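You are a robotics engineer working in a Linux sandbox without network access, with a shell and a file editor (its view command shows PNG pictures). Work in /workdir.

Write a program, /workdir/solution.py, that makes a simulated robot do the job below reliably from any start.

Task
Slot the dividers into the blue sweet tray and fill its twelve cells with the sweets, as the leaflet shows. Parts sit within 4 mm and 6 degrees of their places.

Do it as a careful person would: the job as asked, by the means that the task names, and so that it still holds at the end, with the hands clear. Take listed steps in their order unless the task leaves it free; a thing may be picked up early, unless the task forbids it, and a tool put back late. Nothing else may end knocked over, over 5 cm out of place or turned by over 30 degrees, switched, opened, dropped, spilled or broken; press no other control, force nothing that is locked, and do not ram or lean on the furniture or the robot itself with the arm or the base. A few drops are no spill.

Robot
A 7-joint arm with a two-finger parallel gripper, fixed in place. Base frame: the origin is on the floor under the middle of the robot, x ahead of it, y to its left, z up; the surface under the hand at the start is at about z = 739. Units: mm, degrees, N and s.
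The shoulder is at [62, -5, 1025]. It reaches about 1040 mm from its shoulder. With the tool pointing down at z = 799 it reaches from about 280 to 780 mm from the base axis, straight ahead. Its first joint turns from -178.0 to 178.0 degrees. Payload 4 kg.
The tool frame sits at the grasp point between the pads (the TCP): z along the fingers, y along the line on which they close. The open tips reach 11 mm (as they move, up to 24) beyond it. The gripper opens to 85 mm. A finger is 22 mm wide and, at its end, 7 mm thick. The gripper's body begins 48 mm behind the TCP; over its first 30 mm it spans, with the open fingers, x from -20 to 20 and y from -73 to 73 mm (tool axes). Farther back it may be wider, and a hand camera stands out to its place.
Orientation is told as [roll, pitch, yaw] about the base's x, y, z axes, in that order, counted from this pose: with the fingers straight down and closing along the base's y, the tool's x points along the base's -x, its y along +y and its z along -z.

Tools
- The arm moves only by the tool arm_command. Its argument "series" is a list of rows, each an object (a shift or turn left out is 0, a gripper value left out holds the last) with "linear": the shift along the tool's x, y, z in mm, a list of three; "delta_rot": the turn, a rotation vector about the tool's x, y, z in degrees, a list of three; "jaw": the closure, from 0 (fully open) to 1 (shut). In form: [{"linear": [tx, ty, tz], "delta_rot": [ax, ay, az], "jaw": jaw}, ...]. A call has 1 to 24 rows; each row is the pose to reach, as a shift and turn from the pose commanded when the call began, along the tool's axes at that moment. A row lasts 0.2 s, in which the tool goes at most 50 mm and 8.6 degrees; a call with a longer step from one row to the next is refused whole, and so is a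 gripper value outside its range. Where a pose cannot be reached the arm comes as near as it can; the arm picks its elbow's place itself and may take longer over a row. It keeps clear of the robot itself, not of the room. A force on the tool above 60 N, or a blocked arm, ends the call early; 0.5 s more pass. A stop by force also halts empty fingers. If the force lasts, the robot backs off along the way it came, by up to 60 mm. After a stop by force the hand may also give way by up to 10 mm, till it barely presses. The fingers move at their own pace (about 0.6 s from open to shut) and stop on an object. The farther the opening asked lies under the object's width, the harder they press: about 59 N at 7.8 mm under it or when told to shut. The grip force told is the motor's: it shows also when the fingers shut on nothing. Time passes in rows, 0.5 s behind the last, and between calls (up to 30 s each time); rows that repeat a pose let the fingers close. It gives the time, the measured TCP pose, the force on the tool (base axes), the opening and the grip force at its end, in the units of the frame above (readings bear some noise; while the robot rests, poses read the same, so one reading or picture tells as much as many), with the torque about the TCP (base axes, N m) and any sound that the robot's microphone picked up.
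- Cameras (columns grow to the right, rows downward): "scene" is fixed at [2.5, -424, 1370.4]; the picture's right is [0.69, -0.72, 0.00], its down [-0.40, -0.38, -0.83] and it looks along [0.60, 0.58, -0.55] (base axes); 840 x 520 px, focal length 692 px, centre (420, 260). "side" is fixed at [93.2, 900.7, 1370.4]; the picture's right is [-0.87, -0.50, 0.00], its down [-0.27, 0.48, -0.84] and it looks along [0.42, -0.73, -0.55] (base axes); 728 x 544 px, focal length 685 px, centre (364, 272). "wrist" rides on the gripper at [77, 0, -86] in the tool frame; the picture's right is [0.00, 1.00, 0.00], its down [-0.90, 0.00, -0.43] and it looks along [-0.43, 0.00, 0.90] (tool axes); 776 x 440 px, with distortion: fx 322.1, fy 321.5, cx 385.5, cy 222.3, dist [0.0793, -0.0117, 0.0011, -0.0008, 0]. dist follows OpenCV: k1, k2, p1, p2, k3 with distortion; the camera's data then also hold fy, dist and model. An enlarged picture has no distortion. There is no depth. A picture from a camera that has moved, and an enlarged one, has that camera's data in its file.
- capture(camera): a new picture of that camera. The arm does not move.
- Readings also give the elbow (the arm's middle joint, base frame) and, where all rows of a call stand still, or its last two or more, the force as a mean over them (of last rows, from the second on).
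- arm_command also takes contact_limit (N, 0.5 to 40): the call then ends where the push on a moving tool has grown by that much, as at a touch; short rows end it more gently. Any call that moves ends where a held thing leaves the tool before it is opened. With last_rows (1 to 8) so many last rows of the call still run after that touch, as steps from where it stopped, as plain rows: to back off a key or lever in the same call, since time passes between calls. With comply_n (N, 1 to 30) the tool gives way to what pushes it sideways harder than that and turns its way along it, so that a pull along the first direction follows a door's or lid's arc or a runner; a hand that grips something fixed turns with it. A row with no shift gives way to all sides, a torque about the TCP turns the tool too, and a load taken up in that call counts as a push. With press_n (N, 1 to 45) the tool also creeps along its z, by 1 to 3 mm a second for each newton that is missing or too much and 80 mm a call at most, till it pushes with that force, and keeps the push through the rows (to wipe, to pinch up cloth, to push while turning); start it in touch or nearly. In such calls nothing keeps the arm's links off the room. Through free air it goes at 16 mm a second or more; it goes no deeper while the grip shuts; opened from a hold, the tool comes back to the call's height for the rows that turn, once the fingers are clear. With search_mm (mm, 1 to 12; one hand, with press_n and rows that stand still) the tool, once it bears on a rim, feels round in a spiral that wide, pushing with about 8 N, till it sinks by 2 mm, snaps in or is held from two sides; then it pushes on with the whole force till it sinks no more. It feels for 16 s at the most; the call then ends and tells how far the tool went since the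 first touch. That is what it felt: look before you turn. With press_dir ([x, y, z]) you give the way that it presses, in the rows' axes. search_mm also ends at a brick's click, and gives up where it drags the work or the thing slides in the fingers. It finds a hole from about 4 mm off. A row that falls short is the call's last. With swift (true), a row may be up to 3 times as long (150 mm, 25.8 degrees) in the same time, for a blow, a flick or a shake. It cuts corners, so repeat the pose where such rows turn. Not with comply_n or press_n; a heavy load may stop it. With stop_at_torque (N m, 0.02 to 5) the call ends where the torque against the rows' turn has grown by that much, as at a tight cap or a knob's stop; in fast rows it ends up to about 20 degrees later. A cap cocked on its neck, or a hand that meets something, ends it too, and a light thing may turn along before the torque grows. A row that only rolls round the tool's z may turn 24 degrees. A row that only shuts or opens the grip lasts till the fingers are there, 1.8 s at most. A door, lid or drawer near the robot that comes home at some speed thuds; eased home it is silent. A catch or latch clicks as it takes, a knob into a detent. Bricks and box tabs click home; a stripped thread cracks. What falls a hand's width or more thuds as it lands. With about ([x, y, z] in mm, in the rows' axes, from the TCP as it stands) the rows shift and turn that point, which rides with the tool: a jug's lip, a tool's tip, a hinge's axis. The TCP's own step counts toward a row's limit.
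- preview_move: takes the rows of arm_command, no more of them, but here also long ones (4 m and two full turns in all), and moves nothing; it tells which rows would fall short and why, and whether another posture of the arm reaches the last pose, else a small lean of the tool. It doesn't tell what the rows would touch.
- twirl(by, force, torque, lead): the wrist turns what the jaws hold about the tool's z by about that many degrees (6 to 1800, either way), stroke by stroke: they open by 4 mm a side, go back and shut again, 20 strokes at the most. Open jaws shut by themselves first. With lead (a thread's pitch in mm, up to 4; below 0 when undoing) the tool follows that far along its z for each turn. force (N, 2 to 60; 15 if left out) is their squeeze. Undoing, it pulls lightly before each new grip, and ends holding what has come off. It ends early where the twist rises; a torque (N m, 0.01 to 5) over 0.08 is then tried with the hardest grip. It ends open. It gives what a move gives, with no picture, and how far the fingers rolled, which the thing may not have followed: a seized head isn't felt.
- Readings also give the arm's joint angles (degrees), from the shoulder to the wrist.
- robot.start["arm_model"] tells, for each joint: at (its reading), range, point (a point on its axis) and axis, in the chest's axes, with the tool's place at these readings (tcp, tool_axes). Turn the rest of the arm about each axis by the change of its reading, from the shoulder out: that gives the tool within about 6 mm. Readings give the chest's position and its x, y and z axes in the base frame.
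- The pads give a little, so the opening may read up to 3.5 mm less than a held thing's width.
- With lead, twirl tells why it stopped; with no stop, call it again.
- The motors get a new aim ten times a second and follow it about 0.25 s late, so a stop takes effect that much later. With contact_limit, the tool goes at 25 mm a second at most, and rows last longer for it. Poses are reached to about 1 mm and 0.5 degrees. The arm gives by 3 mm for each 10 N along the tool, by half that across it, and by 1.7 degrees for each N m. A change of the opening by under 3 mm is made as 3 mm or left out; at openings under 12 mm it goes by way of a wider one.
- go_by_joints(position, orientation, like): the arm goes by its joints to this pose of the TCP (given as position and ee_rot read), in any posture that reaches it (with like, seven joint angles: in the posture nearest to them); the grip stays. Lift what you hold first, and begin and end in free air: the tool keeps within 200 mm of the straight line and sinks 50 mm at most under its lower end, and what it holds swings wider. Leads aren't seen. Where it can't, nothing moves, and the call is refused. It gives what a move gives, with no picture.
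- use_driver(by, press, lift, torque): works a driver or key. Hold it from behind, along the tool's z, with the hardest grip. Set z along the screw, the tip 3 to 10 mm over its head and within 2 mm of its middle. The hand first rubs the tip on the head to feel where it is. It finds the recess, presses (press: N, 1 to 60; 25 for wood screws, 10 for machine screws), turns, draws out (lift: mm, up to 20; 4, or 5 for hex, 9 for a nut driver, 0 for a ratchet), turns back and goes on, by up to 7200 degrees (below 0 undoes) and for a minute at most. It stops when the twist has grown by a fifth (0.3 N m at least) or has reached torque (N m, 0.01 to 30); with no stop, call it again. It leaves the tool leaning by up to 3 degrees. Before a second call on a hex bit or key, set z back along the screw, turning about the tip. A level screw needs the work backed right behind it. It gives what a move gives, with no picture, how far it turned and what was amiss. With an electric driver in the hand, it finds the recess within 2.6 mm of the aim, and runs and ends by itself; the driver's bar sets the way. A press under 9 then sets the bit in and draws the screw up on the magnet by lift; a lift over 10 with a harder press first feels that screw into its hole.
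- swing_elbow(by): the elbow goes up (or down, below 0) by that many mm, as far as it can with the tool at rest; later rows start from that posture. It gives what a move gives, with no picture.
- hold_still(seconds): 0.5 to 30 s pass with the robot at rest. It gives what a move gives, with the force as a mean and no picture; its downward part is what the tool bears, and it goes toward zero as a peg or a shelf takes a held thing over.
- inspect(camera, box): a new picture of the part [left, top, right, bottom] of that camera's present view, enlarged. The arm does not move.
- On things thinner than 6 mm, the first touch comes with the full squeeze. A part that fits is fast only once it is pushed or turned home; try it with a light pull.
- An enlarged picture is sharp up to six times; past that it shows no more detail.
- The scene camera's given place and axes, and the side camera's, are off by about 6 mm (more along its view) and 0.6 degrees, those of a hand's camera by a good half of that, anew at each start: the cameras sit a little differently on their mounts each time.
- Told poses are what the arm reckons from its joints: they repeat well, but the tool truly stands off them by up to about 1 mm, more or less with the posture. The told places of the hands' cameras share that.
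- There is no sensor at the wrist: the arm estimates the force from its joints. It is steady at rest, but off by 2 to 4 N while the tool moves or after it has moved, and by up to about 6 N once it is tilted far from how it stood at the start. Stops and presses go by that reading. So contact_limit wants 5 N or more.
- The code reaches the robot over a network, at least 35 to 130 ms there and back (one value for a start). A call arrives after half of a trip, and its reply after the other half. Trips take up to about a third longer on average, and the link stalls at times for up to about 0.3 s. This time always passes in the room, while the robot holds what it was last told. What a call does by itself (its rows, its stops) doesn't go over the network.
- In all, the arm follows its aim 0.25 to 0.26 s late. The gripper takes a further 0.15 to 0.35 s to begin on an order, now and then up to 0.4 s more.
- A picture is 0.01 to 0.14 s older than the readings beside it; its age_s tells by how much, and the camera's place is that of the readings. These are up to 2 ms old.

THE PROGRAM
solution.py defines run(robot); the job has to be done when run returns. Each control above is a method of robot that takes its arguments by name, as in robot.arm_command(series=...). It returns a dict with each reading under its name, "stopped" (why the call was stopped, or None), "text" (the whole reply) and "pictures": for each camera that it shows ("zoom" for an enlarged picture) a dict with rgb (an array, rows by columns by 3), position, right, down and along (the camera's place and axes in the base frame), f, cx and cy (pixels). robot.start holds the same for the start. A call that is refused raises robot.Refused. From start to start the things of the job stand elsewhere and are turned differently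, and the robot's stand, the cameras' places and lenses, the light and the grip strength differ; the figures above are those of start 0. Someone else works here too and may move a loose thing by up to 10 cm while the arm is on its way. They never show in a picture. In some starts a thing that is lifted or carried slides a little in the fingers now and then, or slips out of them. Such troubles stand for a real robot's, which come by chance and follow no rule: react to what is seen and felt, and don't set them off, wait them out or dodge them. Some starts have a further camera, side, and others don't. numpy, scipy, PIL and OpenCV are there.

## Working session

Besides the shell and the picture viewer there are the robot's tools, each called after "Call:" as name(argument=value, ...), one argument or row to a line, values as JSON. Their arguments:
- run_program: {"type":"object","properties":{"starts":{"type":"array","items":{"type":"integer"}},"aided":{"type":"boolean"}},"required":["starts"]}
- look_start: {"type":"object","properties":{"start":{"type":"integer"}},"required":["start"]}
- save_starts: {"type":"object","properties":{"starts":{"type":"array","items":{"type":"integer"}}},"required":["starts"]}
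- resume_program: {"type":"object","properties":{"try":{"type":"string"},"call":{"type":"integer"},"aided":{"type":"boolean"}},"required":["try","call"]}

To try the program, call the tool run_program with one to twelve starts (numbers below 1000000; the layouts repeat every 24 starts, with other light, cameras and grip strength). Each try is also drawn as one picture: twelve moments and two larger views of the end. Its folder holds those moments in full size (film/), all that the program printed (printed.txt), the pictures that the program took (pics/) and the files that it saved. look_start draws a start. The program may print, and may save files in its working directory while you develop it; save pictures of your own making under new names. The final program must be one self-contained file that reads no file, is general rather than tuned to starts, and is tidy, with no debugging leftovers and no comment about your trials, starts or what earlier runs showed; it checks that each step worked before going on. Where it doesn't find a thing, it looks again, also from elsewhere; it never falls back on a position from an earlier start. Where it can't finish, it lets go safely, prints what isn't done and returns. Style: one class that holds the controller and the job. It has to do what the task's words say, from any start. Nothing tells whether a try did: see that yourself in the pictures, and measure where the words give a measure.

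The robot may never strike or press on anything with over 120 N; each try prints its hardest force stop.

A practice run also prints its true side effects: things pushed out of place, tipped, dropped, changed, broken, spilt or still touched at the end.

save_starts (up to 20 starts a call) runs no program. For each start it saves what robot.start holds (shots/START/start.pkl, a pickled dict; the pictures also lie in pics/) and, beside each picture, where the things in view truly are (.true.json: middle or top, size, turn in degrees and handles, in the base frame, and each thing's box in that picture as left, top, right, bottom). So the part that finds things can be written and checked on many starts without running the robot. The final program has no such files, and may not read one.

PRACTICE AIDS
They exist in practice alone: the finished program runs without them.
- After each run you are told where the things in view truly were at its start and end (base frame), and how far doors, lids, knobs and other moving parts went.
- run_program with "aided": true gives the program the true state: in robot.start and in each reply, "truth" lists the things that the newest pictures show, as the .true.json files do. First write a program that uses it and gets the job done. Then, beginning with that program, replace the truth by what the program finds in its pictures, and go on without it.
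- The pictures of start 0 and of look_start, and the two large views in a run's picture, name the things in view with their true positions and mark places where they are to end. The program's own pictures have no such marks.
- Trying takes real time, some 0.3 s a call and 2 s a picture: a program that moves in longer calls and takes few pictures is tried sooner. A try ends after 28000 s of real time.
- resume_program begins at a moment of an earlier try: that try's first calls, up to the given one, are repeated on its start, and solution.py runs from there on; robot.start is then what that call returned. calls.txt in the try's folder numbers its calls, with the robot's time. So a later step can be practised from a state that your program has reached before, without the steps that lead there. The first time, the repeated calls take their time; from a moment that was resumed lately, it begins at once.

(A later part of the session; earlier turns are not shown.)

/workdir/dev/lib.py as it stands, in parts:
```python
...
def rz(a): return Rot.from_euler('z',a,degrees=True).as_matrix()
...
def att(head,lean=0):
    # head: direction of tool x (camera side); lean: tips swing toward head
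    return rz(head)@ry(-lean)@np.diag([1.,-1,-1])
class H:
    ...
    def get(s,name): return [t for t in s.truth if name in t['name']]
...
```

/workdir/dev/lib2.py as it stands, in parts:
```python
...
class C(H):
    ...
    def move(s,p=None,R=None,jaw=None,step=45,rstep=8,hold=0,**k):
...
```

View /workdir/dev/a.png

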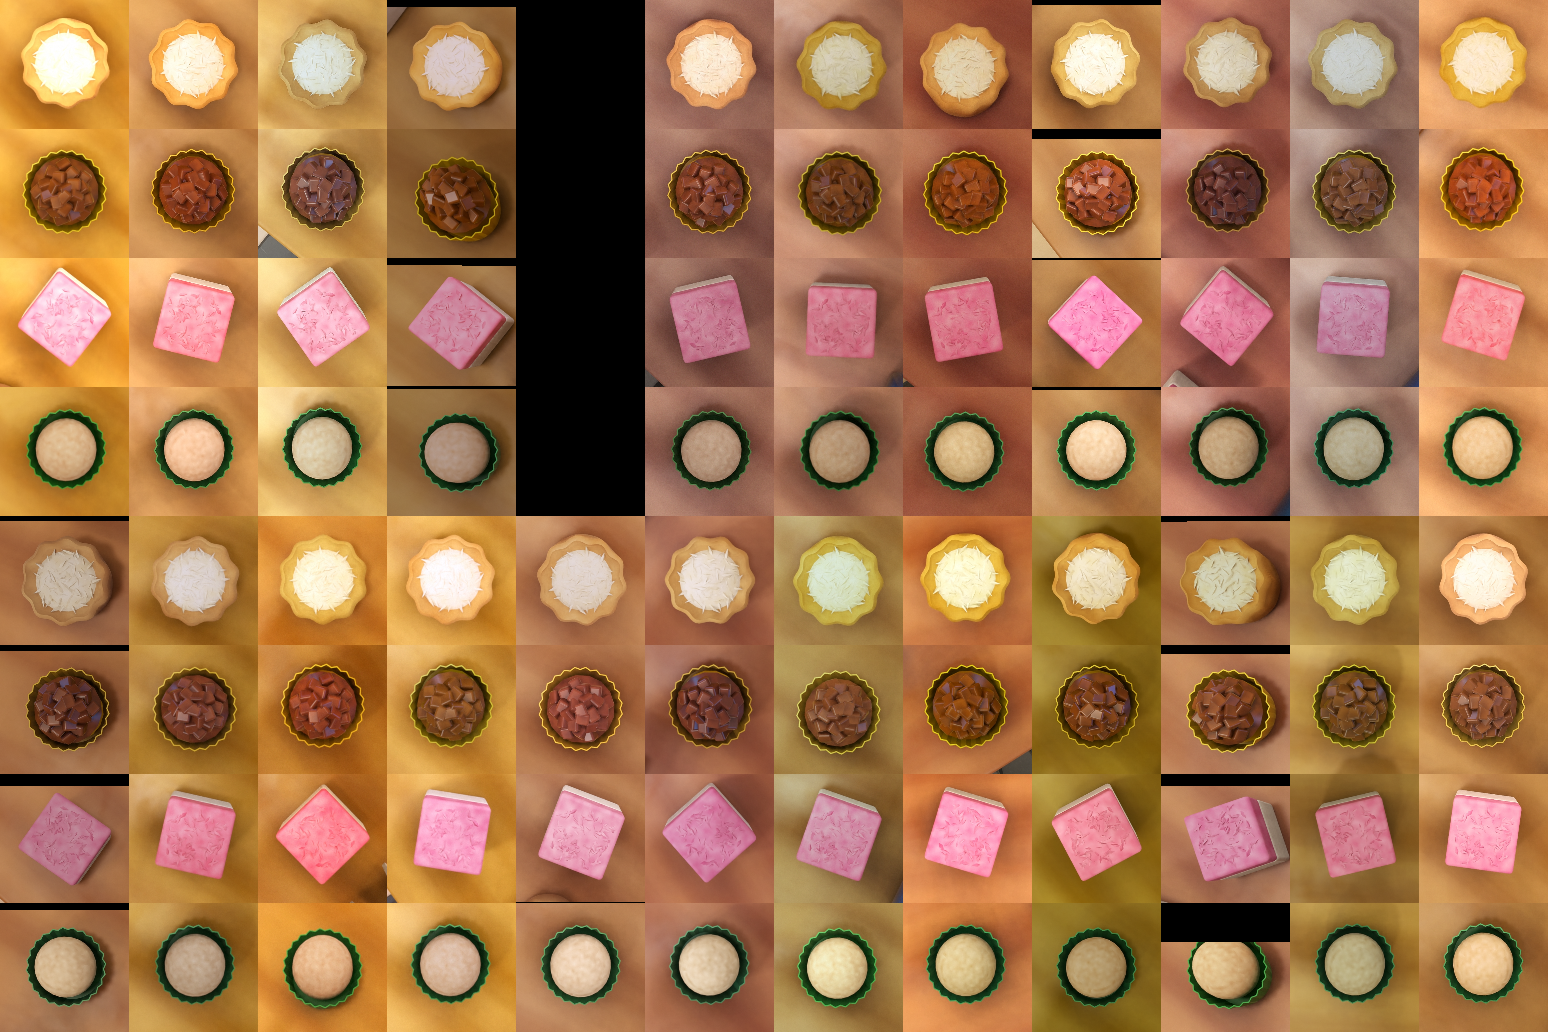

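View /workdir/dev/b.png

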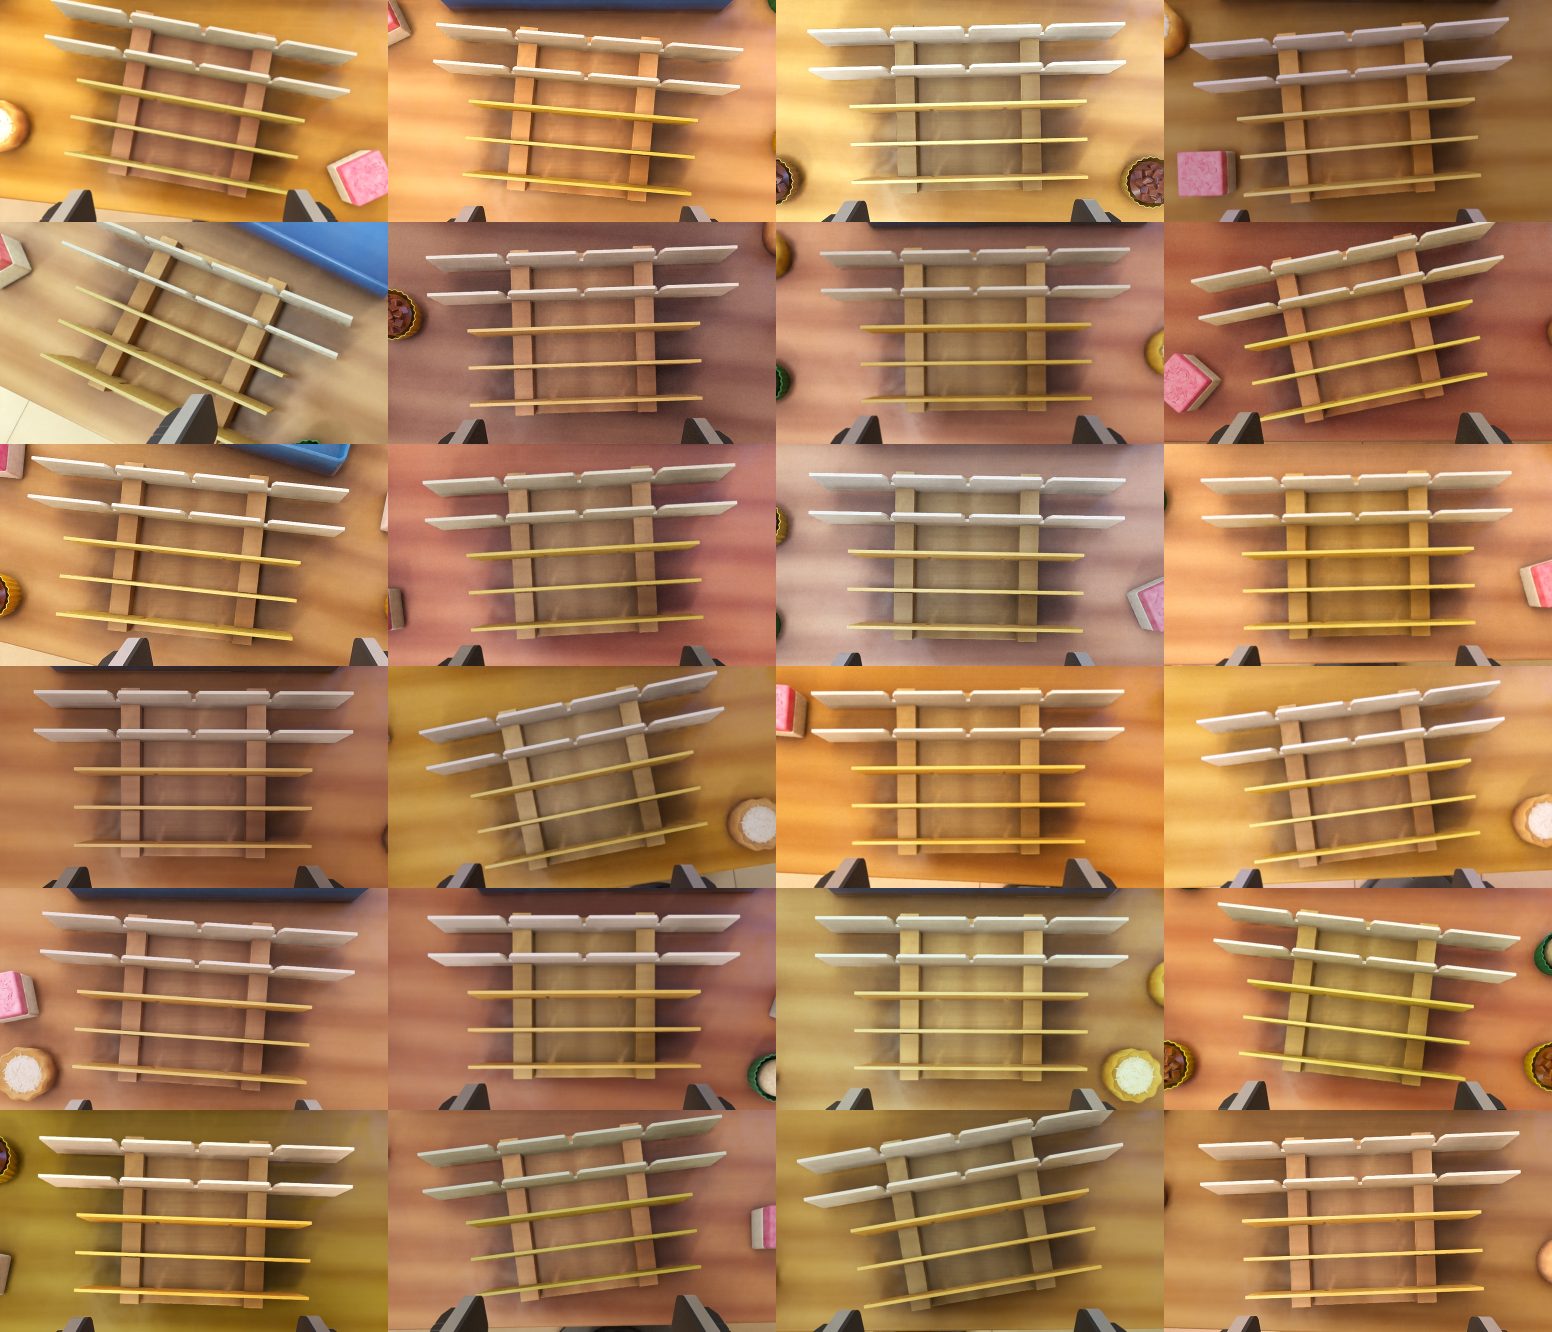

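```bash
cd /workdir; ls; ls dev data runs | head -120; cat dev/vis.py
```

```text
data
dev
pics
runs
shots
solution.py
start0
data:
0.pkl
1.pkl
10.pkl
11.pkl
2.pkl
3.pkl
36.pkl
37.pkl
38.pkl
39.pkl
4.pkl
40.pkl
41.pkl
42.pkl
43.pkl
44.pkl
45.pkl
46.pkl
47.pkl
5.pkl
6.pkl
7.pkl
8.pkl
9.pkl
cal.pkl

dev:
__pycache__
a.png
b.png
c.png
ds.py
lib.py
lib2.py
mont.py
reach.py
scene0.png
scene1.png
scene2.png
scene3.png
t.py
t_cal.py
t_pad.py
tile.py
vis.py

runs:
002_start1
004_start1
005_start0
006_start0
007_start0
008_start0
009_start0
009_start1
009_start10
009_start11
009_start2
009_start3
009_start4
009_start5
009_start6
009_start7
009_start8
009_start9
010_start36
010_start37
010_start38
010_start39
010_start40
010_start41
010_start42
010_start43
010_start44
010_start45
010_start46
010_start47
import cv2
import numpy as np
from scipy import ndimage
from scipy.optimize import least_squares
from scipy.spatial.transform import Rotation

UP = np.array([0.0, 0.0, 1.0])
TRAY_HALF = np.array([125.0, 94.5])
TRAY_HEIGHT = 30.0
RIM_RADIUS = 1.3

def unit(angle):
    a = np.radians(angle)
    return np.stack([np.cos(a), np.sin(a), np.zeros_like(a)], -1)

def bearing(vector):
    return float(np.degrees(np.arctan2(vector[1], vector[0])))

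def wrap(angle, period=360.0):
    return (angle + period / 2) % period - period / 2

def tip_reach(opening):
    return np.sqrt(57.15 ** 2 - (opening / 2 - 4.9) ** 2) - 32.7

def project(view, points):
    local = (np.asarray(points, float) - view["eye"]) @ view["axes"]
    depth = np.maximum(local[..., 2], 1e-3)
    x, y = local[..., 0] / depth, local[..., 1] / depth
    k1, k2, p1, p2, k3 = view["dist"]
    r2 = np.minimum(x * x + y * y, 2.5)
    radial = 1 + r2 * (k1 + r2 * (k2 + r2 * k3))
    xd = x * radial + 2 * p1 * x * y + p2 * (r2 + 2 * x * x)
    yd = y * radial + 2 * p2 * x * y + p1 * (r2 + 2 * y * y)
    pixels = np.stack([xd, yd], -1) * view["focal"] + view["centre"]
    pixels[r2 >= 2.5] = -1e4
    return pixels

def sample(view, points):
    pixels = project(view, points).astype(np.float32)
    flat = pixels.reshape(-1, pixels.shape[-2], 2)
    colours = cv2.remap(view["rgb"], flat, None, cv2.INTER_LINEAR, borderValue=(np.nan,) * 3)
    return colours.reshape(pixels.shape[:-1] + (3,))

def make_view(picture, mount=None, hand=None):
    view = {"rgb": picture["rgb"].astype(np.float32), "eye": np.array(picture["position"], float),
            "axes": Rotation.from_matrix(np.column_stack([picture[k] for k in ("right", "down", "along")])).as_matrix(),
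            "focal": np.array([picture["f"], picture.get("fy", picture["f"])]),
            "centre": np.array([picture["cx"], picture["cy"]]) - 0.5,
            "dist": picture.get("dist", np.zeros(5))}
    if mount is not None:
        view["eye"] = view["eye"] + view["axes"] @ mount[:3]
        view["axes"] = view["axes"] @ Rotation.from_rotvec(mount[3:], degrees=True).as_matrix()
    if hand is not None:
        position, axes, opening = hand
        hidden = np.zeros(view["rgb"].shape[:2], np.uint8)
        w, tip = opening / 2, tip_reach(opening)
        m = 1.0 if mount is not None else 6.0
        parts = ([(11, w, tip), (11, w + 9, tip), (11, w, tip - 38), (11, w + 11, tip - 38)],
                 [(14, w, tip - 36), (14, w + 27, tip - 32), (20, w / 2 + 56, -60), (20, 8, -60), (20, w, tip - 50)],
                 [(20, 0, -46), (20, 40, -46), (20, 0, -60), (20, 40, -60)])
        for part in parts:
            for side in (-1, 1):
                corners = [(sx * (x + m), side * (y + dy), z + m) for x, y, z in part for sx in (-1, 1) for dy in (-m, m)]
                local = (position + np.array(corners) @ axes.T - view["eye"]) @ view["axes"]
                xy = local[:, :2] / local[:, 2:]
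                r2 = np.minimum((xy ** 2).sum(1, keepdims=True), 2.5)
                pixels = xy * (1 + r2 * (view["dist"][0] + r2 * view["dist"][1])) * view["focal"] + view["centre"]
                cv2.fillConvexPoly(hidden, cv2.convexHull(pixels.round().astype(np.int32)), 1)
        view["rgb"][hidden > 0] = np.nan
    return view

def grid(centre, heading, half, step):
    """rows run along heading, columns along heading-90"""
    a = np.arange(-half[0], half[0] + step / 2, step)
    b = np.arange(-half[1], half[1] + step / 2, step)
    return centre + a[None, :, None] * unit(heading - 90.0) + b[:, None, None] * unit(heading)

def blueness(rgb):
    return (rgb[..., 2] - rgb[..., 0]) / (rgb[..., 2] + rgb[..., 0] + 20)

def spot_tray(view, rim, shoulder):
    points = grid(np.array([shoulder[0] + 400, shoulder[1], rim]), 0.0, (1000, 700), 2.0)
    blue = np.nan_to_num(blueness(sample(view, points)), nan=-1)
    best = (60, None)
    for level in (0.05, 0.12, 0.2, 0.3):
        mask = cv2.morphologyEx((blue > level).astype(np.uint8), cv2.MORPH_CLOSE, np.ones((3, 3)))
        for outline in cv2.findContours(mask, cv2.RETR_EXTERNAL, cv2.CHAIN_APPROX_SIMPLE)[0]:
            xy = points[outline[:, 0, 1], outline[:, 0, 0], :2].astype(np.float32)
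            centre, size, angle = cv2.minAreaRect(xy)
            if min(size) < 150: continue
            fill = cv2.contourArea(cv2.convexHull(xy)) / np.prod(size)
            misfit = np.abs(np.sort(size)[::-1] - 2 * TRAY_HALF - 10).max() + 200 * (1 - fill)
            if misfit < best[0]:
                centre = np.array([*centre, rim])
                out = bearing(centre - shoulder)
                best = misfit, (centre, out + wrap(angle + 90 * (size[0] > size[1]) - out, 180))
    return best[1], best[0]

def rim_points(view, centre, heading, reach):
    """rim: centre z = table"""
    offsets = np.arange(-reach - 3, reach + 3.01, 0.25)
    found, sides = [], []
    for side in range(4):
        normal, along = unit(heading + 90.0 * side), unit(heading + 90.0 * side + 90)
        half, length = TRAY_HALF[1 - side % 2], TRAY_HALF[side % 2]
        if (view["eye"] - centre) @ normal > half - 3: continue
        base = centre + TRAY_HEIGHT * UP + half * normal + np.arange(-length + 9, length - 8, 2.0)[:, None] * along
        rgb = sample(view, base[:, None] + offsets[:, None] * normal)
        slope = -ndimage.gaussian_filter1d(rgb[..., 2] - rgb[..., 0], 2.0, axis=1, order=1, truncate=3)
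        blue = blueness(rgb)
        inner, outer = np.roll(blue, 7, 1), np.roll(blue, -10, 1)
        score = np.where((inner > 0.02) & (outer < 0.12) & (inner - outer > 0.12), np.nan_to_num(slope), 0)
        score[:, :12] = score[:, -12:] = 0
        rows, k = np.arange(len(base)), np.clip(score.argmax(1), 1, len(offsets) - 2)
        a, b, c = slope[rows, k - 1], slope[rows, k], slope[rows, k + 1]
        good = (score[rows, k] > 0.8) & (b >= a) & (b > c)
        shift = offsets[k[good]] + 0.125 * (a - c)[good] / (a - 2 * b + c)[good]
        found.append(base[good] + shift[:, None] * normal)
        sides.append(np.full(good.sum(), side))
    return np.concatenate(found) - view["eye"], np.concatenate(sides)

def rim_misfit(eye, rays, sides, centre, heading):
    normal = unit(heading + 90.0 * sides)
    out, down = (rays * normal).sum(1), -rays[:, 2]
    a = (centre - eye) @ normal.T + TRAY_HALF[1 - sides % 2] - RIM_RADIUS
    b = eye[2] - (centre[2] + TRAY_HEIGHT - RIM_RADIUS)
    return (b * out - a * down) / np.hypot(out, down) - RIM_RADIUS

def fit_tray(view, centre, heading, reaches=(10, 3), free_height=False):
    x = np.array([*centre, heading]); prior = x.copy()
    weight = np.array([0.05, 0.05, 0.01 if free_height else 30, 0.05])
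    for reach in reaches:
        rays, sides = rim_points(view, x[:3], x[3], reach)
        if len(sides) < 30: return None
        x = least_squares(lambda x: np.r_[rim_misfit(view["eye"], rays, sides, x[:3], x[3]), (x - prior) * weight], x, loss="soft_l1", f_scale=0.2).x
    r = rim_misfit(view["eye"], rays, sides, x[:3], x[3])
    keep = np.abs(r) < 0.7
    return x[:3], x[3], rays[keep], sides[keep], r

def solve_mount(views, fits):
    local = [fit[2] @ view["axes"] for view, fit in zip(views, fits)]
    def misfit(x):
        turn = Rotation.from_rotvec(x[7:10], degrees=True).as_matrix()
        parts = [x[4:7] / 3.0, x[7:10] / 0.35, x[10:] / 0.3]
        for i, (view, fit, rays) in enumerate(zip(views, fits, local)):
            eye = view["eye"] + view["axes"] @ x[4:7] + x[10 + 3 * i:13 + 3 * i]
            parts.append(rim_misfit(eye, rays @ (view["axes"] @ turn).T, fit[3], x[:3], x[3]) / 0.5)
        return np.concatenate(parts)
    x = least_squares(misfit, np.r_[fits[0][0], fits[0][1], np.zeros(6 + 3 * len(views))]).x
    return x
```

```bash
cd /workdir; cat dev/lib.py dev/lib2.py dev/ds.py dev/t_cal.py; cat solution.py
```

```text
import numpy as np, time, pickle
from scipy.spatial.transform import Rotation as Rot
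R0=np.diag([-1.,1,-1])
def rz(a): return Rot.from_euler('z',a,degrees=True).as_matrix()
def ry(a): return Rot.from_euler('y',a,degrees=True).as_matrix()
def rx(a): return Rot.from_euler('x',a,degrees=True).as_matrix()
def Rof(e): return Rot.from_euler('xyz',e,degrees=True).as_matrix()@R0
def att(head,lean=0):
    # head: direction of tool x (camera side); lean: tips swing toward head
    return rz(head)@ry(-lean)@np.diag([1.,-1,-1])
class H:
    def __init__(s,robot):
        s.r=robot; s.last=robot.start; s.truth=robot.start.get('truth')
    @property
    def p(s): return np.array(s.last['position'])
    @property
    def R(s): return Rof(s.last['ee_rot'])
    def cmd(s,rows,**k):
        t=time.time()
        s.last=s.r.arm_command(series=rows,**k)
        l=s.last
        if l.get('truth'): s.truth=l['truth']
        print('  t',l['time_s'],l['position'],l['ee_rot'],'F',l['ft_force'],'T',l['ft_torque'],'op',l['opening'],l['grasp_force'],'j',l['joint angles'],l['stopped'],list(l.get('pictures',{})),round(time.time()-t,2))
        return l
    def move(s,p=None,R=None,jaw=None,step=45,rstep=8,hold=0,**k):
        p=s.p if p is None else np.array(p,float); R=s.R if R is None else R
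        while True:
            d=s.R.T@(p-s.p); rv=Rot.from_matrix(s.R.T@R).as_rotvec(degrees=True)
            n=max(1,int(np.ceil(max(np.linalg.norm(d)/step,np.linalg.norm(rv)/rstep))))
            m=min(n,24-hold)
            rows=[{'linear':list(d*i/n),'delta_rot':list(rv*i/n)} for i in range(1,m+1)]
            rows+=[dict(rows[-1]) for _ in range(hold)]
            if jaw is not None:
                for r in rows: r['jaw']=jaw
            l=s.cmd(rows,**k)
            if m==n or l['stopped']: return l
    def turn_to(s,head,p=None):
        # about vertical, the way that keeps j7 in range
        cur=np.degrees(np.arctan2(s.R[1,0],s.R[0,0]))
        d=(head-cur+180)%360-180
        j7=s.last['joint angles'][6]
        if abs(j7+d)>170: d-=360*np.sign(j7+d)
        print('turn',d,j7)
        n=int(np.ceil(abs(d)/90)); p0=s.p; p=p0 if p is None else np.array(p,float)
        for i in range(1,n+1): s.move(p0+(p-p0)*i/n,att(cur+d*i/n))
    def jaw(s,w): return s.cmd([{'jaw':float(np.clip(1-w/85,0,1))}])
    def get(s,name): return [t for t in s.truth if name in t['name']]
def proj(pic,P):
    import cv2
    P=np.atleast_2d(P)-pic['position']
    c=np.stack([P@pic['right'],P@pic['down'],P@pic['along']],1)
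    x=c[:,0]/c[:,2]; y=c[:,1]/c[:,2]
    if 'dist' in pic and pic['dist'] is not None:
        k1,k2,p1,p2,k3=pic['dist']; r2=x*x+y*y; f=1+k1*r2+k2*r2*r2+k3*r2**3
        x,y=x*f+2*p1*x*y+p2*(r2+2*x*x),y*f+p1*(r2+2*y*y)+2*p2*x*y
    return np.stack([pic['f']*x+pic['cx'],pic.get('fy',pic['f'])*y+pic['cy']],1)
def zoom(robot,cam,pic,P,z):
    q=proj(pic,P)[0]; Hh,W=pic['rgb'].shape[:2]
    w,h=W/z,Hh/z
    l=float(np.clip(q[0]-w/2,0,W-w)); t=float(np.clip(q[1]-h/2,0,Hh-h))
    return robot.inspect(camera=cam,box=[l,t,min(l+w,W),min(t+h,Hh)])['pictures']['zoom']
def cap(robot,cam='wrist'): return robot.capture(camera=cam)['pictures'][cam]
def tip(w): return 11+np.sqrt(57.15**2-(w/2-4.9)**2)-43.5
from lib import *
class C(H):
    def __init__(s,robot):
        super().__init__(robot); s.cp=s.p; s.cR=s.R; s.log=open('log.txt','w')
    def say(s,*a): print(*a,file=s.log,flush=True)
    def cmd(s,rows,**k):
        l=s.last=s.r.arm_command(series=rows,**k)
        if l.get('truth'): s.truth=l['truth']
        if l['stopped']: s.cp=s.p; s.cR=s.R
        else:
            s.cp=s.cp+s.cR@np.array(rows[-1].get('linear',[0,0,0])); s.cR=s.cR@Rot.from_rotvec(rows[-1].get('delta_rot',[0,0,0]),degrees=True).as_matrix()
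        s.say('  t',l['time_s'],l['position'],'e',(s.p-s.cp).round(1),Rot.from_matrix(s.R@s.cR.T).as_rotvec(degrees=True).round(2),'F',l['ft_force'],'op',l['opening'],l['grasp_force'],'j4',l['joint angles'][3],l['stopped'] or '')
        return l
    def move(s,p=None,R=None,jaw=None,step=45,rstep=8,hold=0,**k):
        p=s.cp if p is None else np.array(p,float); R=s.cR if R is None else R
        while True:
            d=s.cR.T@(p-s.cp); rv=Rot.from_matrix(s.cR.T@R).as_rotvec(degrees=True)
            n=max(1,int(np.ceil(max(np.linalg.norm(d)/step,np.linalg.norm(rv)/rstep))))
            m=min(n,24-hold)
            rows=[{'linear':list(d*i/n),'delta_rot':list(rv*i/n)} for i in range(1,m+1)]
            rows+=[dict(rows[-1]) for _ in range(hold)]
            if jaw is not None:
                for r in rows: r['jaw']=1-jaw/85
            l=s.cmd(rows,**k)
            if m==n or l['stopped']: return l
    def fine(s,p,R,n=2):
        for i in range(n):
            s.move(s.cp+(p-s.p),R@s.R.T@s.cR,hold=1)
    def show(s,*names):
        s.truth=s.r.capture(camera='scene')['truth']
        for n in names:
            for t in s.get(n): s.say('     ',t['name'],t['centre'],t['yaw'],t['tilt'],t['foot_top_z'])
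import sys,pickle,glob,time; sys.path.insert(0,'/workdir/dev')
from vis import *
np.set_printoptions(precision=2,suppress=True,linewidth=200)
cal=pickle.load(open('/workdir/data/cal.pkl','rb'))
def load(s):
    d=pickle.load(open(f'/workdir/data/{s}.pkl','rb')); x=cal[s]
    for p in d['pics']: p['view']=make_view(p,x[4:10],(p['tcp'],p['R'],p['opening']))
    return d,x
def save(name,im): cv2.imwrite(f'/workdir/dev/{name}.png',np.nan_to_num(im,nan=0).clip(0,255).astype(np.uint8)[:,:,::-1])
import sys,pickle,glob,time; sys.path.insert(0,'dev')
from vis import *
np.set_printoptions(precision=2,suppress=True,linewidth=200)
SH=np.array([60,0,1025.]); S=list(range(12))+list(range(36,48)); out={}
for s in S:
    d=pickle.load(open(f'data/{s}.pkl','rb')); T=d['truth'][0]; tc=np.array(T['centre'])-[0,0,15]
    sc=pickle.load(open(f'shots/{s%24}/start.pkl','rb'))['pictures']
    e=[]
    for cam in ('scene','side'):
        r,m=spot_tray(make_view(sc[cam]),769,SH); e.append(None if r is None else (int(np.linalg.norm((r[0]-tc)[:2])),int(r[1]-T['yaw']-90),int(m)))
    V=[make_view(p,None,(p['tcp'],p['R'],p['opening'])) for p in d['pics'] if p['tag']=='cal']
    r,m=spot_tray(V[0],769,SH)
    f0=fit_tray(V[0],r[0]-[0,0,30],r[1],(14,4),True)
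    F=[fit_tray(v,f0[0],f0[1],(14,3),True) for v in V]
    x=solve_mount(V,F); out[s]=x
    print(s,e,int(m),[len(f[3]) for f in F],'rms',np.round(np.mean([np.median(np.abs(f[4])) for f in F]),2),'err',x[:3]-tc,round(x[3]-90-T['yaw'],1),'m',x[4:10],'res',np.abs(x[10:]).max().round(2))
pickle.dump(out,open('data/cal.pkl','wb'))
cv2.imwrite('dev/a.png',np.nan_to_num(np.vstack([make_view(p,x[4:10],(p['tcp'],p['R'],p['opening']))['rgb'] for p in (d['pics'][1],d['pics'][11])]),nan=255)[:,:,::-1])
import sys; sys.path.insert(0,'/workdir/dev')
from lib2 import *
import io, contextlib
SH=np.array([60,0,1025.]); CAM=np.array([77,0,-86.])
def pull(p,R,lim=715):
    w=p-309.5*R[:,2]-SH; hz=np.hypot(*w[:2]); m=np.sqrt(lim**2-w[2]**2)
    return p-np.array([*w[:2],0])/hz*max(0,hz-m)
def run(robot):
  with contextlib.redirect_stdout(io.StringIO()):
    t0=time.time()
    h=C(robot); things=list(h.truth); out={'truth':things,'pics':[]}
    tray=h.get('tray')[0]; c=np.array(tray['centre']); yaw=tray['yaw']; z0=tray['foot_top_z'][0]; c[2]=z0+30
    u=rz(yaw)[:,0]; v=rz(yaw)[:,1]; hd=yaw+90
    def pose(cam,head,lean):
        R=att(head,lean); return pull(cam-R@CAM,R),R
    def shot(tag,P=None,z=None):
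        w=cap(robot); w['tag']=tag; w['tcp']=h.p; w['R']=h.R; w['opening']=h.last['opening']; out['pics'].append(w)
        if z:
            q=zoom(robot,'wrist',w,P,z); q['tag']=tag+'_z'; q['tcp']=h.p; q['R']=h.R; q['opening']=h.last['opening']; out['pics'].append(q)
    p=pull(c-v*200+[0,0,240],att(hd,0),690)
    h.turn_to(hd,p)
    for dh,lean,off in ((0,25,[0,0,290]-v*50),(-90,25,[0,0,290]-v*40-u*30),(90,25,[0,0,290]-v*40+u*30),(0,5,[0,0,230]+v*45),(0,45,[0,0,230]-v*90)):
        if dh==90: h.move(*pose(c+off,hd,lean))
        h.move(*pose(c+off,hd+dh,lean),hold=2); shot('cal')
    rack=np.mean([t['centre'] for t in things if 'divider' in t['name']],0)
    h.move(*pose(rack+[0,0,230]-v*35,hd,25),hold=2); shot('rack',rack,1.7)
    for a,b in ((1,-200),(1,20),(-1,20),(-1,-200)):
        q=c+u*240*a+v*b; az=np.degrees(np.arctan2(q[1],q[0]-60))
        h.move(*pose(q+[0,0,330],hd,25),hold=1); shot('survey')
    sw=[t for t in things if 'div' not in t['name'] and 'tray' not in t['name']][:6]
    for t in sw:
        q=np.array(t['centre']); d=q-SH; az=np.degrees(np.arctan2(d[1],d[0])); r=np.hypot(*d[:2])
        lean=max(10,np.degrees(np.arcsin(max(0,r-715)/325)))
        R=att(az,lean); g=np.array([q[0],q[1],z0+14])-R[:,2]*16
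        h.move(g-R[:,2]*55,R,jaw=62,hold=1); shot(t['name'],q,3); out['pics'][-1]['thing']=t
    h.move(h.cp-h.cR[:,2]*60)
    pickle.dump(out,open('data.pkl','wb'))
  print(round(time.time()-t0))
```

```bash
cd /workdir; cut -c1-260 runs/009_start4/log.txt; cat runs/009_start4/calls.txt | cut -c1-200 | head -30; grep -l "short" runs/0*/log.txt
```

```text
  t 2.6 [467.7, 76.9, 1041.3] e [-0.3 -0.4  0.1] [-0.05  0.19 -0.05] F [0.4, -1.1, 0.2] op 85.2 0.1 j4 90.8 
  t 5.1 [477.1, 197.4, 1004.4] e [-0.3  0.3  0.4] [-0.14  0.27 -0.1 ] F [-1.1, 0.0, -2.4] op 85.2 0.2 j4 86.6 
  t 6.9 [579.9, 252.1, 943.6] e [-0.4  0.3  0.1] [-0.08 -0.04  0.16] F [-0.6, -0.8, -1.1] op 85.2 0.1 j4 99.1 
  t 8.9 [584.8, 280.2, 944.5] e [ -4.1 -48.    1. ] [ 0.53 -0.23 55.25] F [-1.2, 0.5, -0.8] op 85.2 0.1 j4 90.3 
  t 12.0 [672.1, 236.1, 943.7] e [68.9  6.1  0.2] [ 0.4  -0.16 55.34] F [0.0, 0.6, -0.2] op 85.2 0.0 j4 61.9 
  t 14.2 [684.2, 245.1, 944.3] e [35.7 28.9  0.8] [ 0.08 -0.16 -6.68] F [-1.8, -1.1, -1.9] op 85.2 0.1 j4 31.7 
  t 16.5 [679.1, 284.4, 918.4] e [46.5  4.8 16.8] [ 8.58 -3.17 28.12] F [0.0, -0.4, -1.4] op 85.2 0.1 j4 52.6 
  t 18.6 [645.9, 238.2, 887.9] e [ 65.7 -13.5   9.2] [ 8.24 -3.25 28.28] F [-0.9, -2.9, -0.8] op 85.2 0.1 j4 104.8 
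  t 20.6 [538.2, 94.7, 857.0] e [122.8 -79.  -15.5] [ 8.44 -3.48 28.48] F [-0.1, -0.7, -0.8] op 85.2 0.0 j4 114.9 
  t 23.0 [760.6, -31.6, 953.8] e [200.   -1.1 -29.7] [ 8.38 -2.88 28.36] F [-0.6, 0.1, -1.0] op 85.2 0.0 j4 47.9 
  t 25.1 [840.5, 86.9, 973.6] e [85.7 14.1 -9.9] [ 8.31 -3.21 28.22] F [-1.0, -0.2, 0.0] op 85.2 0.0 j4 2.1 
  t 29.1 [440.3, 350.4, 1006.5] e [ -89.2 -146.2   23. ] [ 8.37 -3.16 28.17] F [-1.7, -2.3, 0.5] op 85.2 0.0 j4 110.6 
  t 30.9 [319.4, 169.2, 975.1] e [ -15.8 -224.1   -8.4] [ 8.37 -3.16 28.17] F [-1.5, -0.1, -0.5] op 85.2 0.0 j4 140.0 
  t 32.8 [313.8, 295.5, 827.5] e [ -62.5 -191.2    9.6] [ 8.19 -3.2  28.27] F [-0.4, -0.1, 0.6] op 62.3 0.1 j4 131.1 
  t 34.7 [397.0, 385.1, 843.4] e [-153.8 -164.7   25.5] [ 8.75 -3.55 31.16] F [-1.0, 0.4, -1.2] op 62.3 0.0 j4 109.1 
  t 36.2 [465.1, 309.6, 832.4] e [-104.7 -140.2   14.5] [ 8.76 -3.26 31.33] F [0.8, -0.1, -0.4] op 62.3 0.0 j4 107.6 
  t 37.9 [317.9, 312.7, 830.5] e [-127.8 -216.3   12.6] [ 8.81 -3.61 31.05] F [0.3, -1.1, -1.1] op 62.3 0.0 j4 129.0 
  t 39.8 [327.6, 119.2, 799.6] e [ -24.6 -237.3  -18.3] [ 8.69 -3.38 31.37] F [-0.2, -0.8, 0.7] op 62.3 0.1 j4 142.6 
  t 41.1 [341.9, 193.8, 812.0] e [ -60.2 -218.7   -5.9] [ 8.59 -3.62 31.25] F [-1.0, 0.5, -0.4] op 62.3 0.1 j4 137.2 
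  t 42.2 [338.7, 173.1, 868.6] e [ -56.8 -231.4   -8.4] [ 8.64 -3.75 31.23] F [-0.4, -2.3, 0.0] op 62.3 0.1 j4 135.2 
1 2.6 s arm_command
2 5.1 s arm_command
3 6.9 s arm_command
4 6.9 s capture
5 8.9 s arm_command
6 9.0 s capture
7 12.0 s arm_command
8 14.2 s arm_command
9 14.2 s capture
10 16.5 s arm_command
11 16.6 s capture
12 18.6 s arm_command
13 18.7 s capture
14 20.6 s arm_command
15 20.7 s capture
16 20.8 s inspect
17 23.0 s arm_command
18 23.0 s capture
19 25.1 s arm_command
20 25.2 s capture
21 29.1 s arm_command
22 29.2 s capture
23 30.9 s arm_command
24 31.0 s capture
25 32.8 s arm_command
26 32.8 s capture
27 32.9 s inspect
28 34.7 s arm_command
29 34.8 s capture
30 34.8 s inspect
runs/008_start0/log.txt
```

View /workdir/start0/pics/000_scene.png

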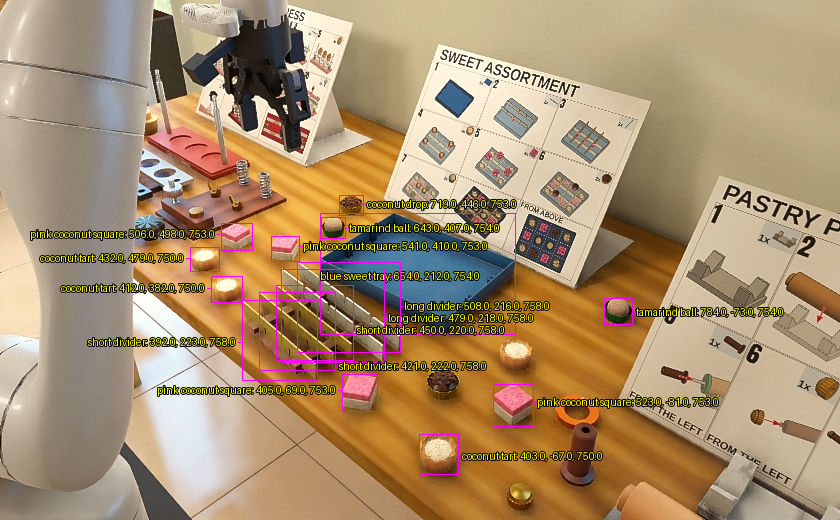

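```bash
cd /workdir; cp solution.py dev/collect.py; cat > solution.py <<'E'
import sys; sys.path.insert(0,'/workdir/dev')
from lib2 import *
CAM=np.array([77,0,-86.])
def run(robot):
    h=C(robot); things=list(h.truth)
    tray=h.get('tray')[0]; c=np.array(tray['centre']); yaw=tray['yaw']; z0=tray['foot_top_z'][0]; c[2]=z0+30
    u=rz(yaw)[:,0]; v=rz(yaw)[:,1]; hd=yaw+90
    print(h.last['joint angles'],hd)
    R=att(hd-90,25); p=c+[0,0,290]-v*40-u*30-R@CAM
    l=h.move(p,R,hold=2)
    print(l['text'][:900])
E
```

```text
(no output)
```

Call:
resume_program(
  try="009_start4",
  call=3,
  aided=true,
)

```text
start 4: the program ran to its end; ended at 9 s after 1 calls; force stops 0; side effects: none; picture: runs/011_start4/film.png
truly, at the start (base frame, mm): blue sweet tray middle [654.0, 291.0, 749.0], turned -62.0 degrees; long divider middle [500.0, 222.0, 753.0], turned -56.0 degrees; long divider middle [524.0, 238.0, 753.0], turned -56.0 degrees; short divider middle [427.0, 173.0, 753.0], turned -56.0 degrees; short divider middle [452.0, 190.0, 753.0], turned -56.0 degrees; short divider middle [476.0, 206.0, 753.0], turned -56.0 degrees; coconut tart middle [383.0, 497.0, 745.0], turned -155.0 degrees; coconut drop middle [559.0, 559.0, 748.0], turned 78.0 degrees; pink coconut square middle [579.0, 458.0, 748.0], turned -64.0 degrees; coconut tart middle [453.0, 539.0, 745.0], turned -12.0 degrees; pink coconut square middle [360.0, 366.0, 748.0], turned -93.0 degrees; tamarind ball middle [410.0, 422.0, 749.0], turned 114.0 degrees; tamarind ball middle [504.0, 64.0, 749.0], turned -79.0 degrees; pink coconut square middle [785.0, 113.0, 748.0], turned -154.0 degrees; coconut tart middle [861.0, 255.0, 745.0], turned 66.0 degrees; pink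 coconut square middle [669.0, 7.0, 748.0], turned 104.0 degrees
truly, at the end (base frame, mm): blue sweet tray middle [654.0, 291.0, 749.0], turned -62.0 degrees; long divider middle [500.0, 222.0, 753.0], turned -56.0 degrees; long divider middle [524.0, 238.0, 753.0], turned -56.0 degrees; short divider middle [427.0, 173.0, 753.0], turned -56.0 degrees; short divider middle [452.0, 190.0, 753.0], turned -56.0 degrees; short divider middle [476.0, 206.0, 753.0], turned -56.0 degrees; coconut tart middle [383.0, 497.0, 745.0], turned -155.0 degrees; coconut drop middle [559.0, 559.0, 748.0], turned 78.0 degrees; pink coconut square middle [579.0, 458.0, 748.0], turned -64.0 degrees; coconut tart middle [453.0, 539.0, 745.0], turned -12.0 degrees; pink coconut square middle [360.0, 366.0, 748.0], turned -93.0 degrees; tamarind ball middle [410.0, 422.0, 749.0], turned 114.0 degrees; tamarind ball middle [504.0, 64.0, 749.0], turned -79.0 degrees; pink coconut square middle [785.0, 113.0, 748.0], turned -154.0 degrees; coconut tart middle [861.0, 255.0, 745.0], turned 66.0 degrees; pink coconut square middle [669.0, 7.0, 748.0], turned 104.0 degrees
[170.2, -34.1, 130.4, 99.1, 44.1, 38.2, -31.5] 28.0
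time_s: 8.9
position: [585.0, 280.4, 944.3]
ee_rot: [-0.7, 25.0, 172.5]
ft_force: [-1.6, 0.4, -0.1]
ft_torque: [0.08, -0.14, -0.19]
opening: 85.2
grasp_force: 0.1
joint angles: [175.2, -63.8, 89.3, 90.2, 88.8, 91.2, -92.6]
elbow: [434.1, -20.0, 1215.9]
out of reach, approached as far as the arm can: row 5 (row 5: joint 1 at its end (1 is at the shoulder); short by 4.0 mm and 3.0 degrees)
joints allow a turn about the tool's z of: [80.0, -260.0]
chest position: [0.2, 0.1, 1024.7]
chest axes: [[1.0, 0.0, 0.0], [0.0, 1.0, 0.0], [0.0, 0.0, 1.0]]
```

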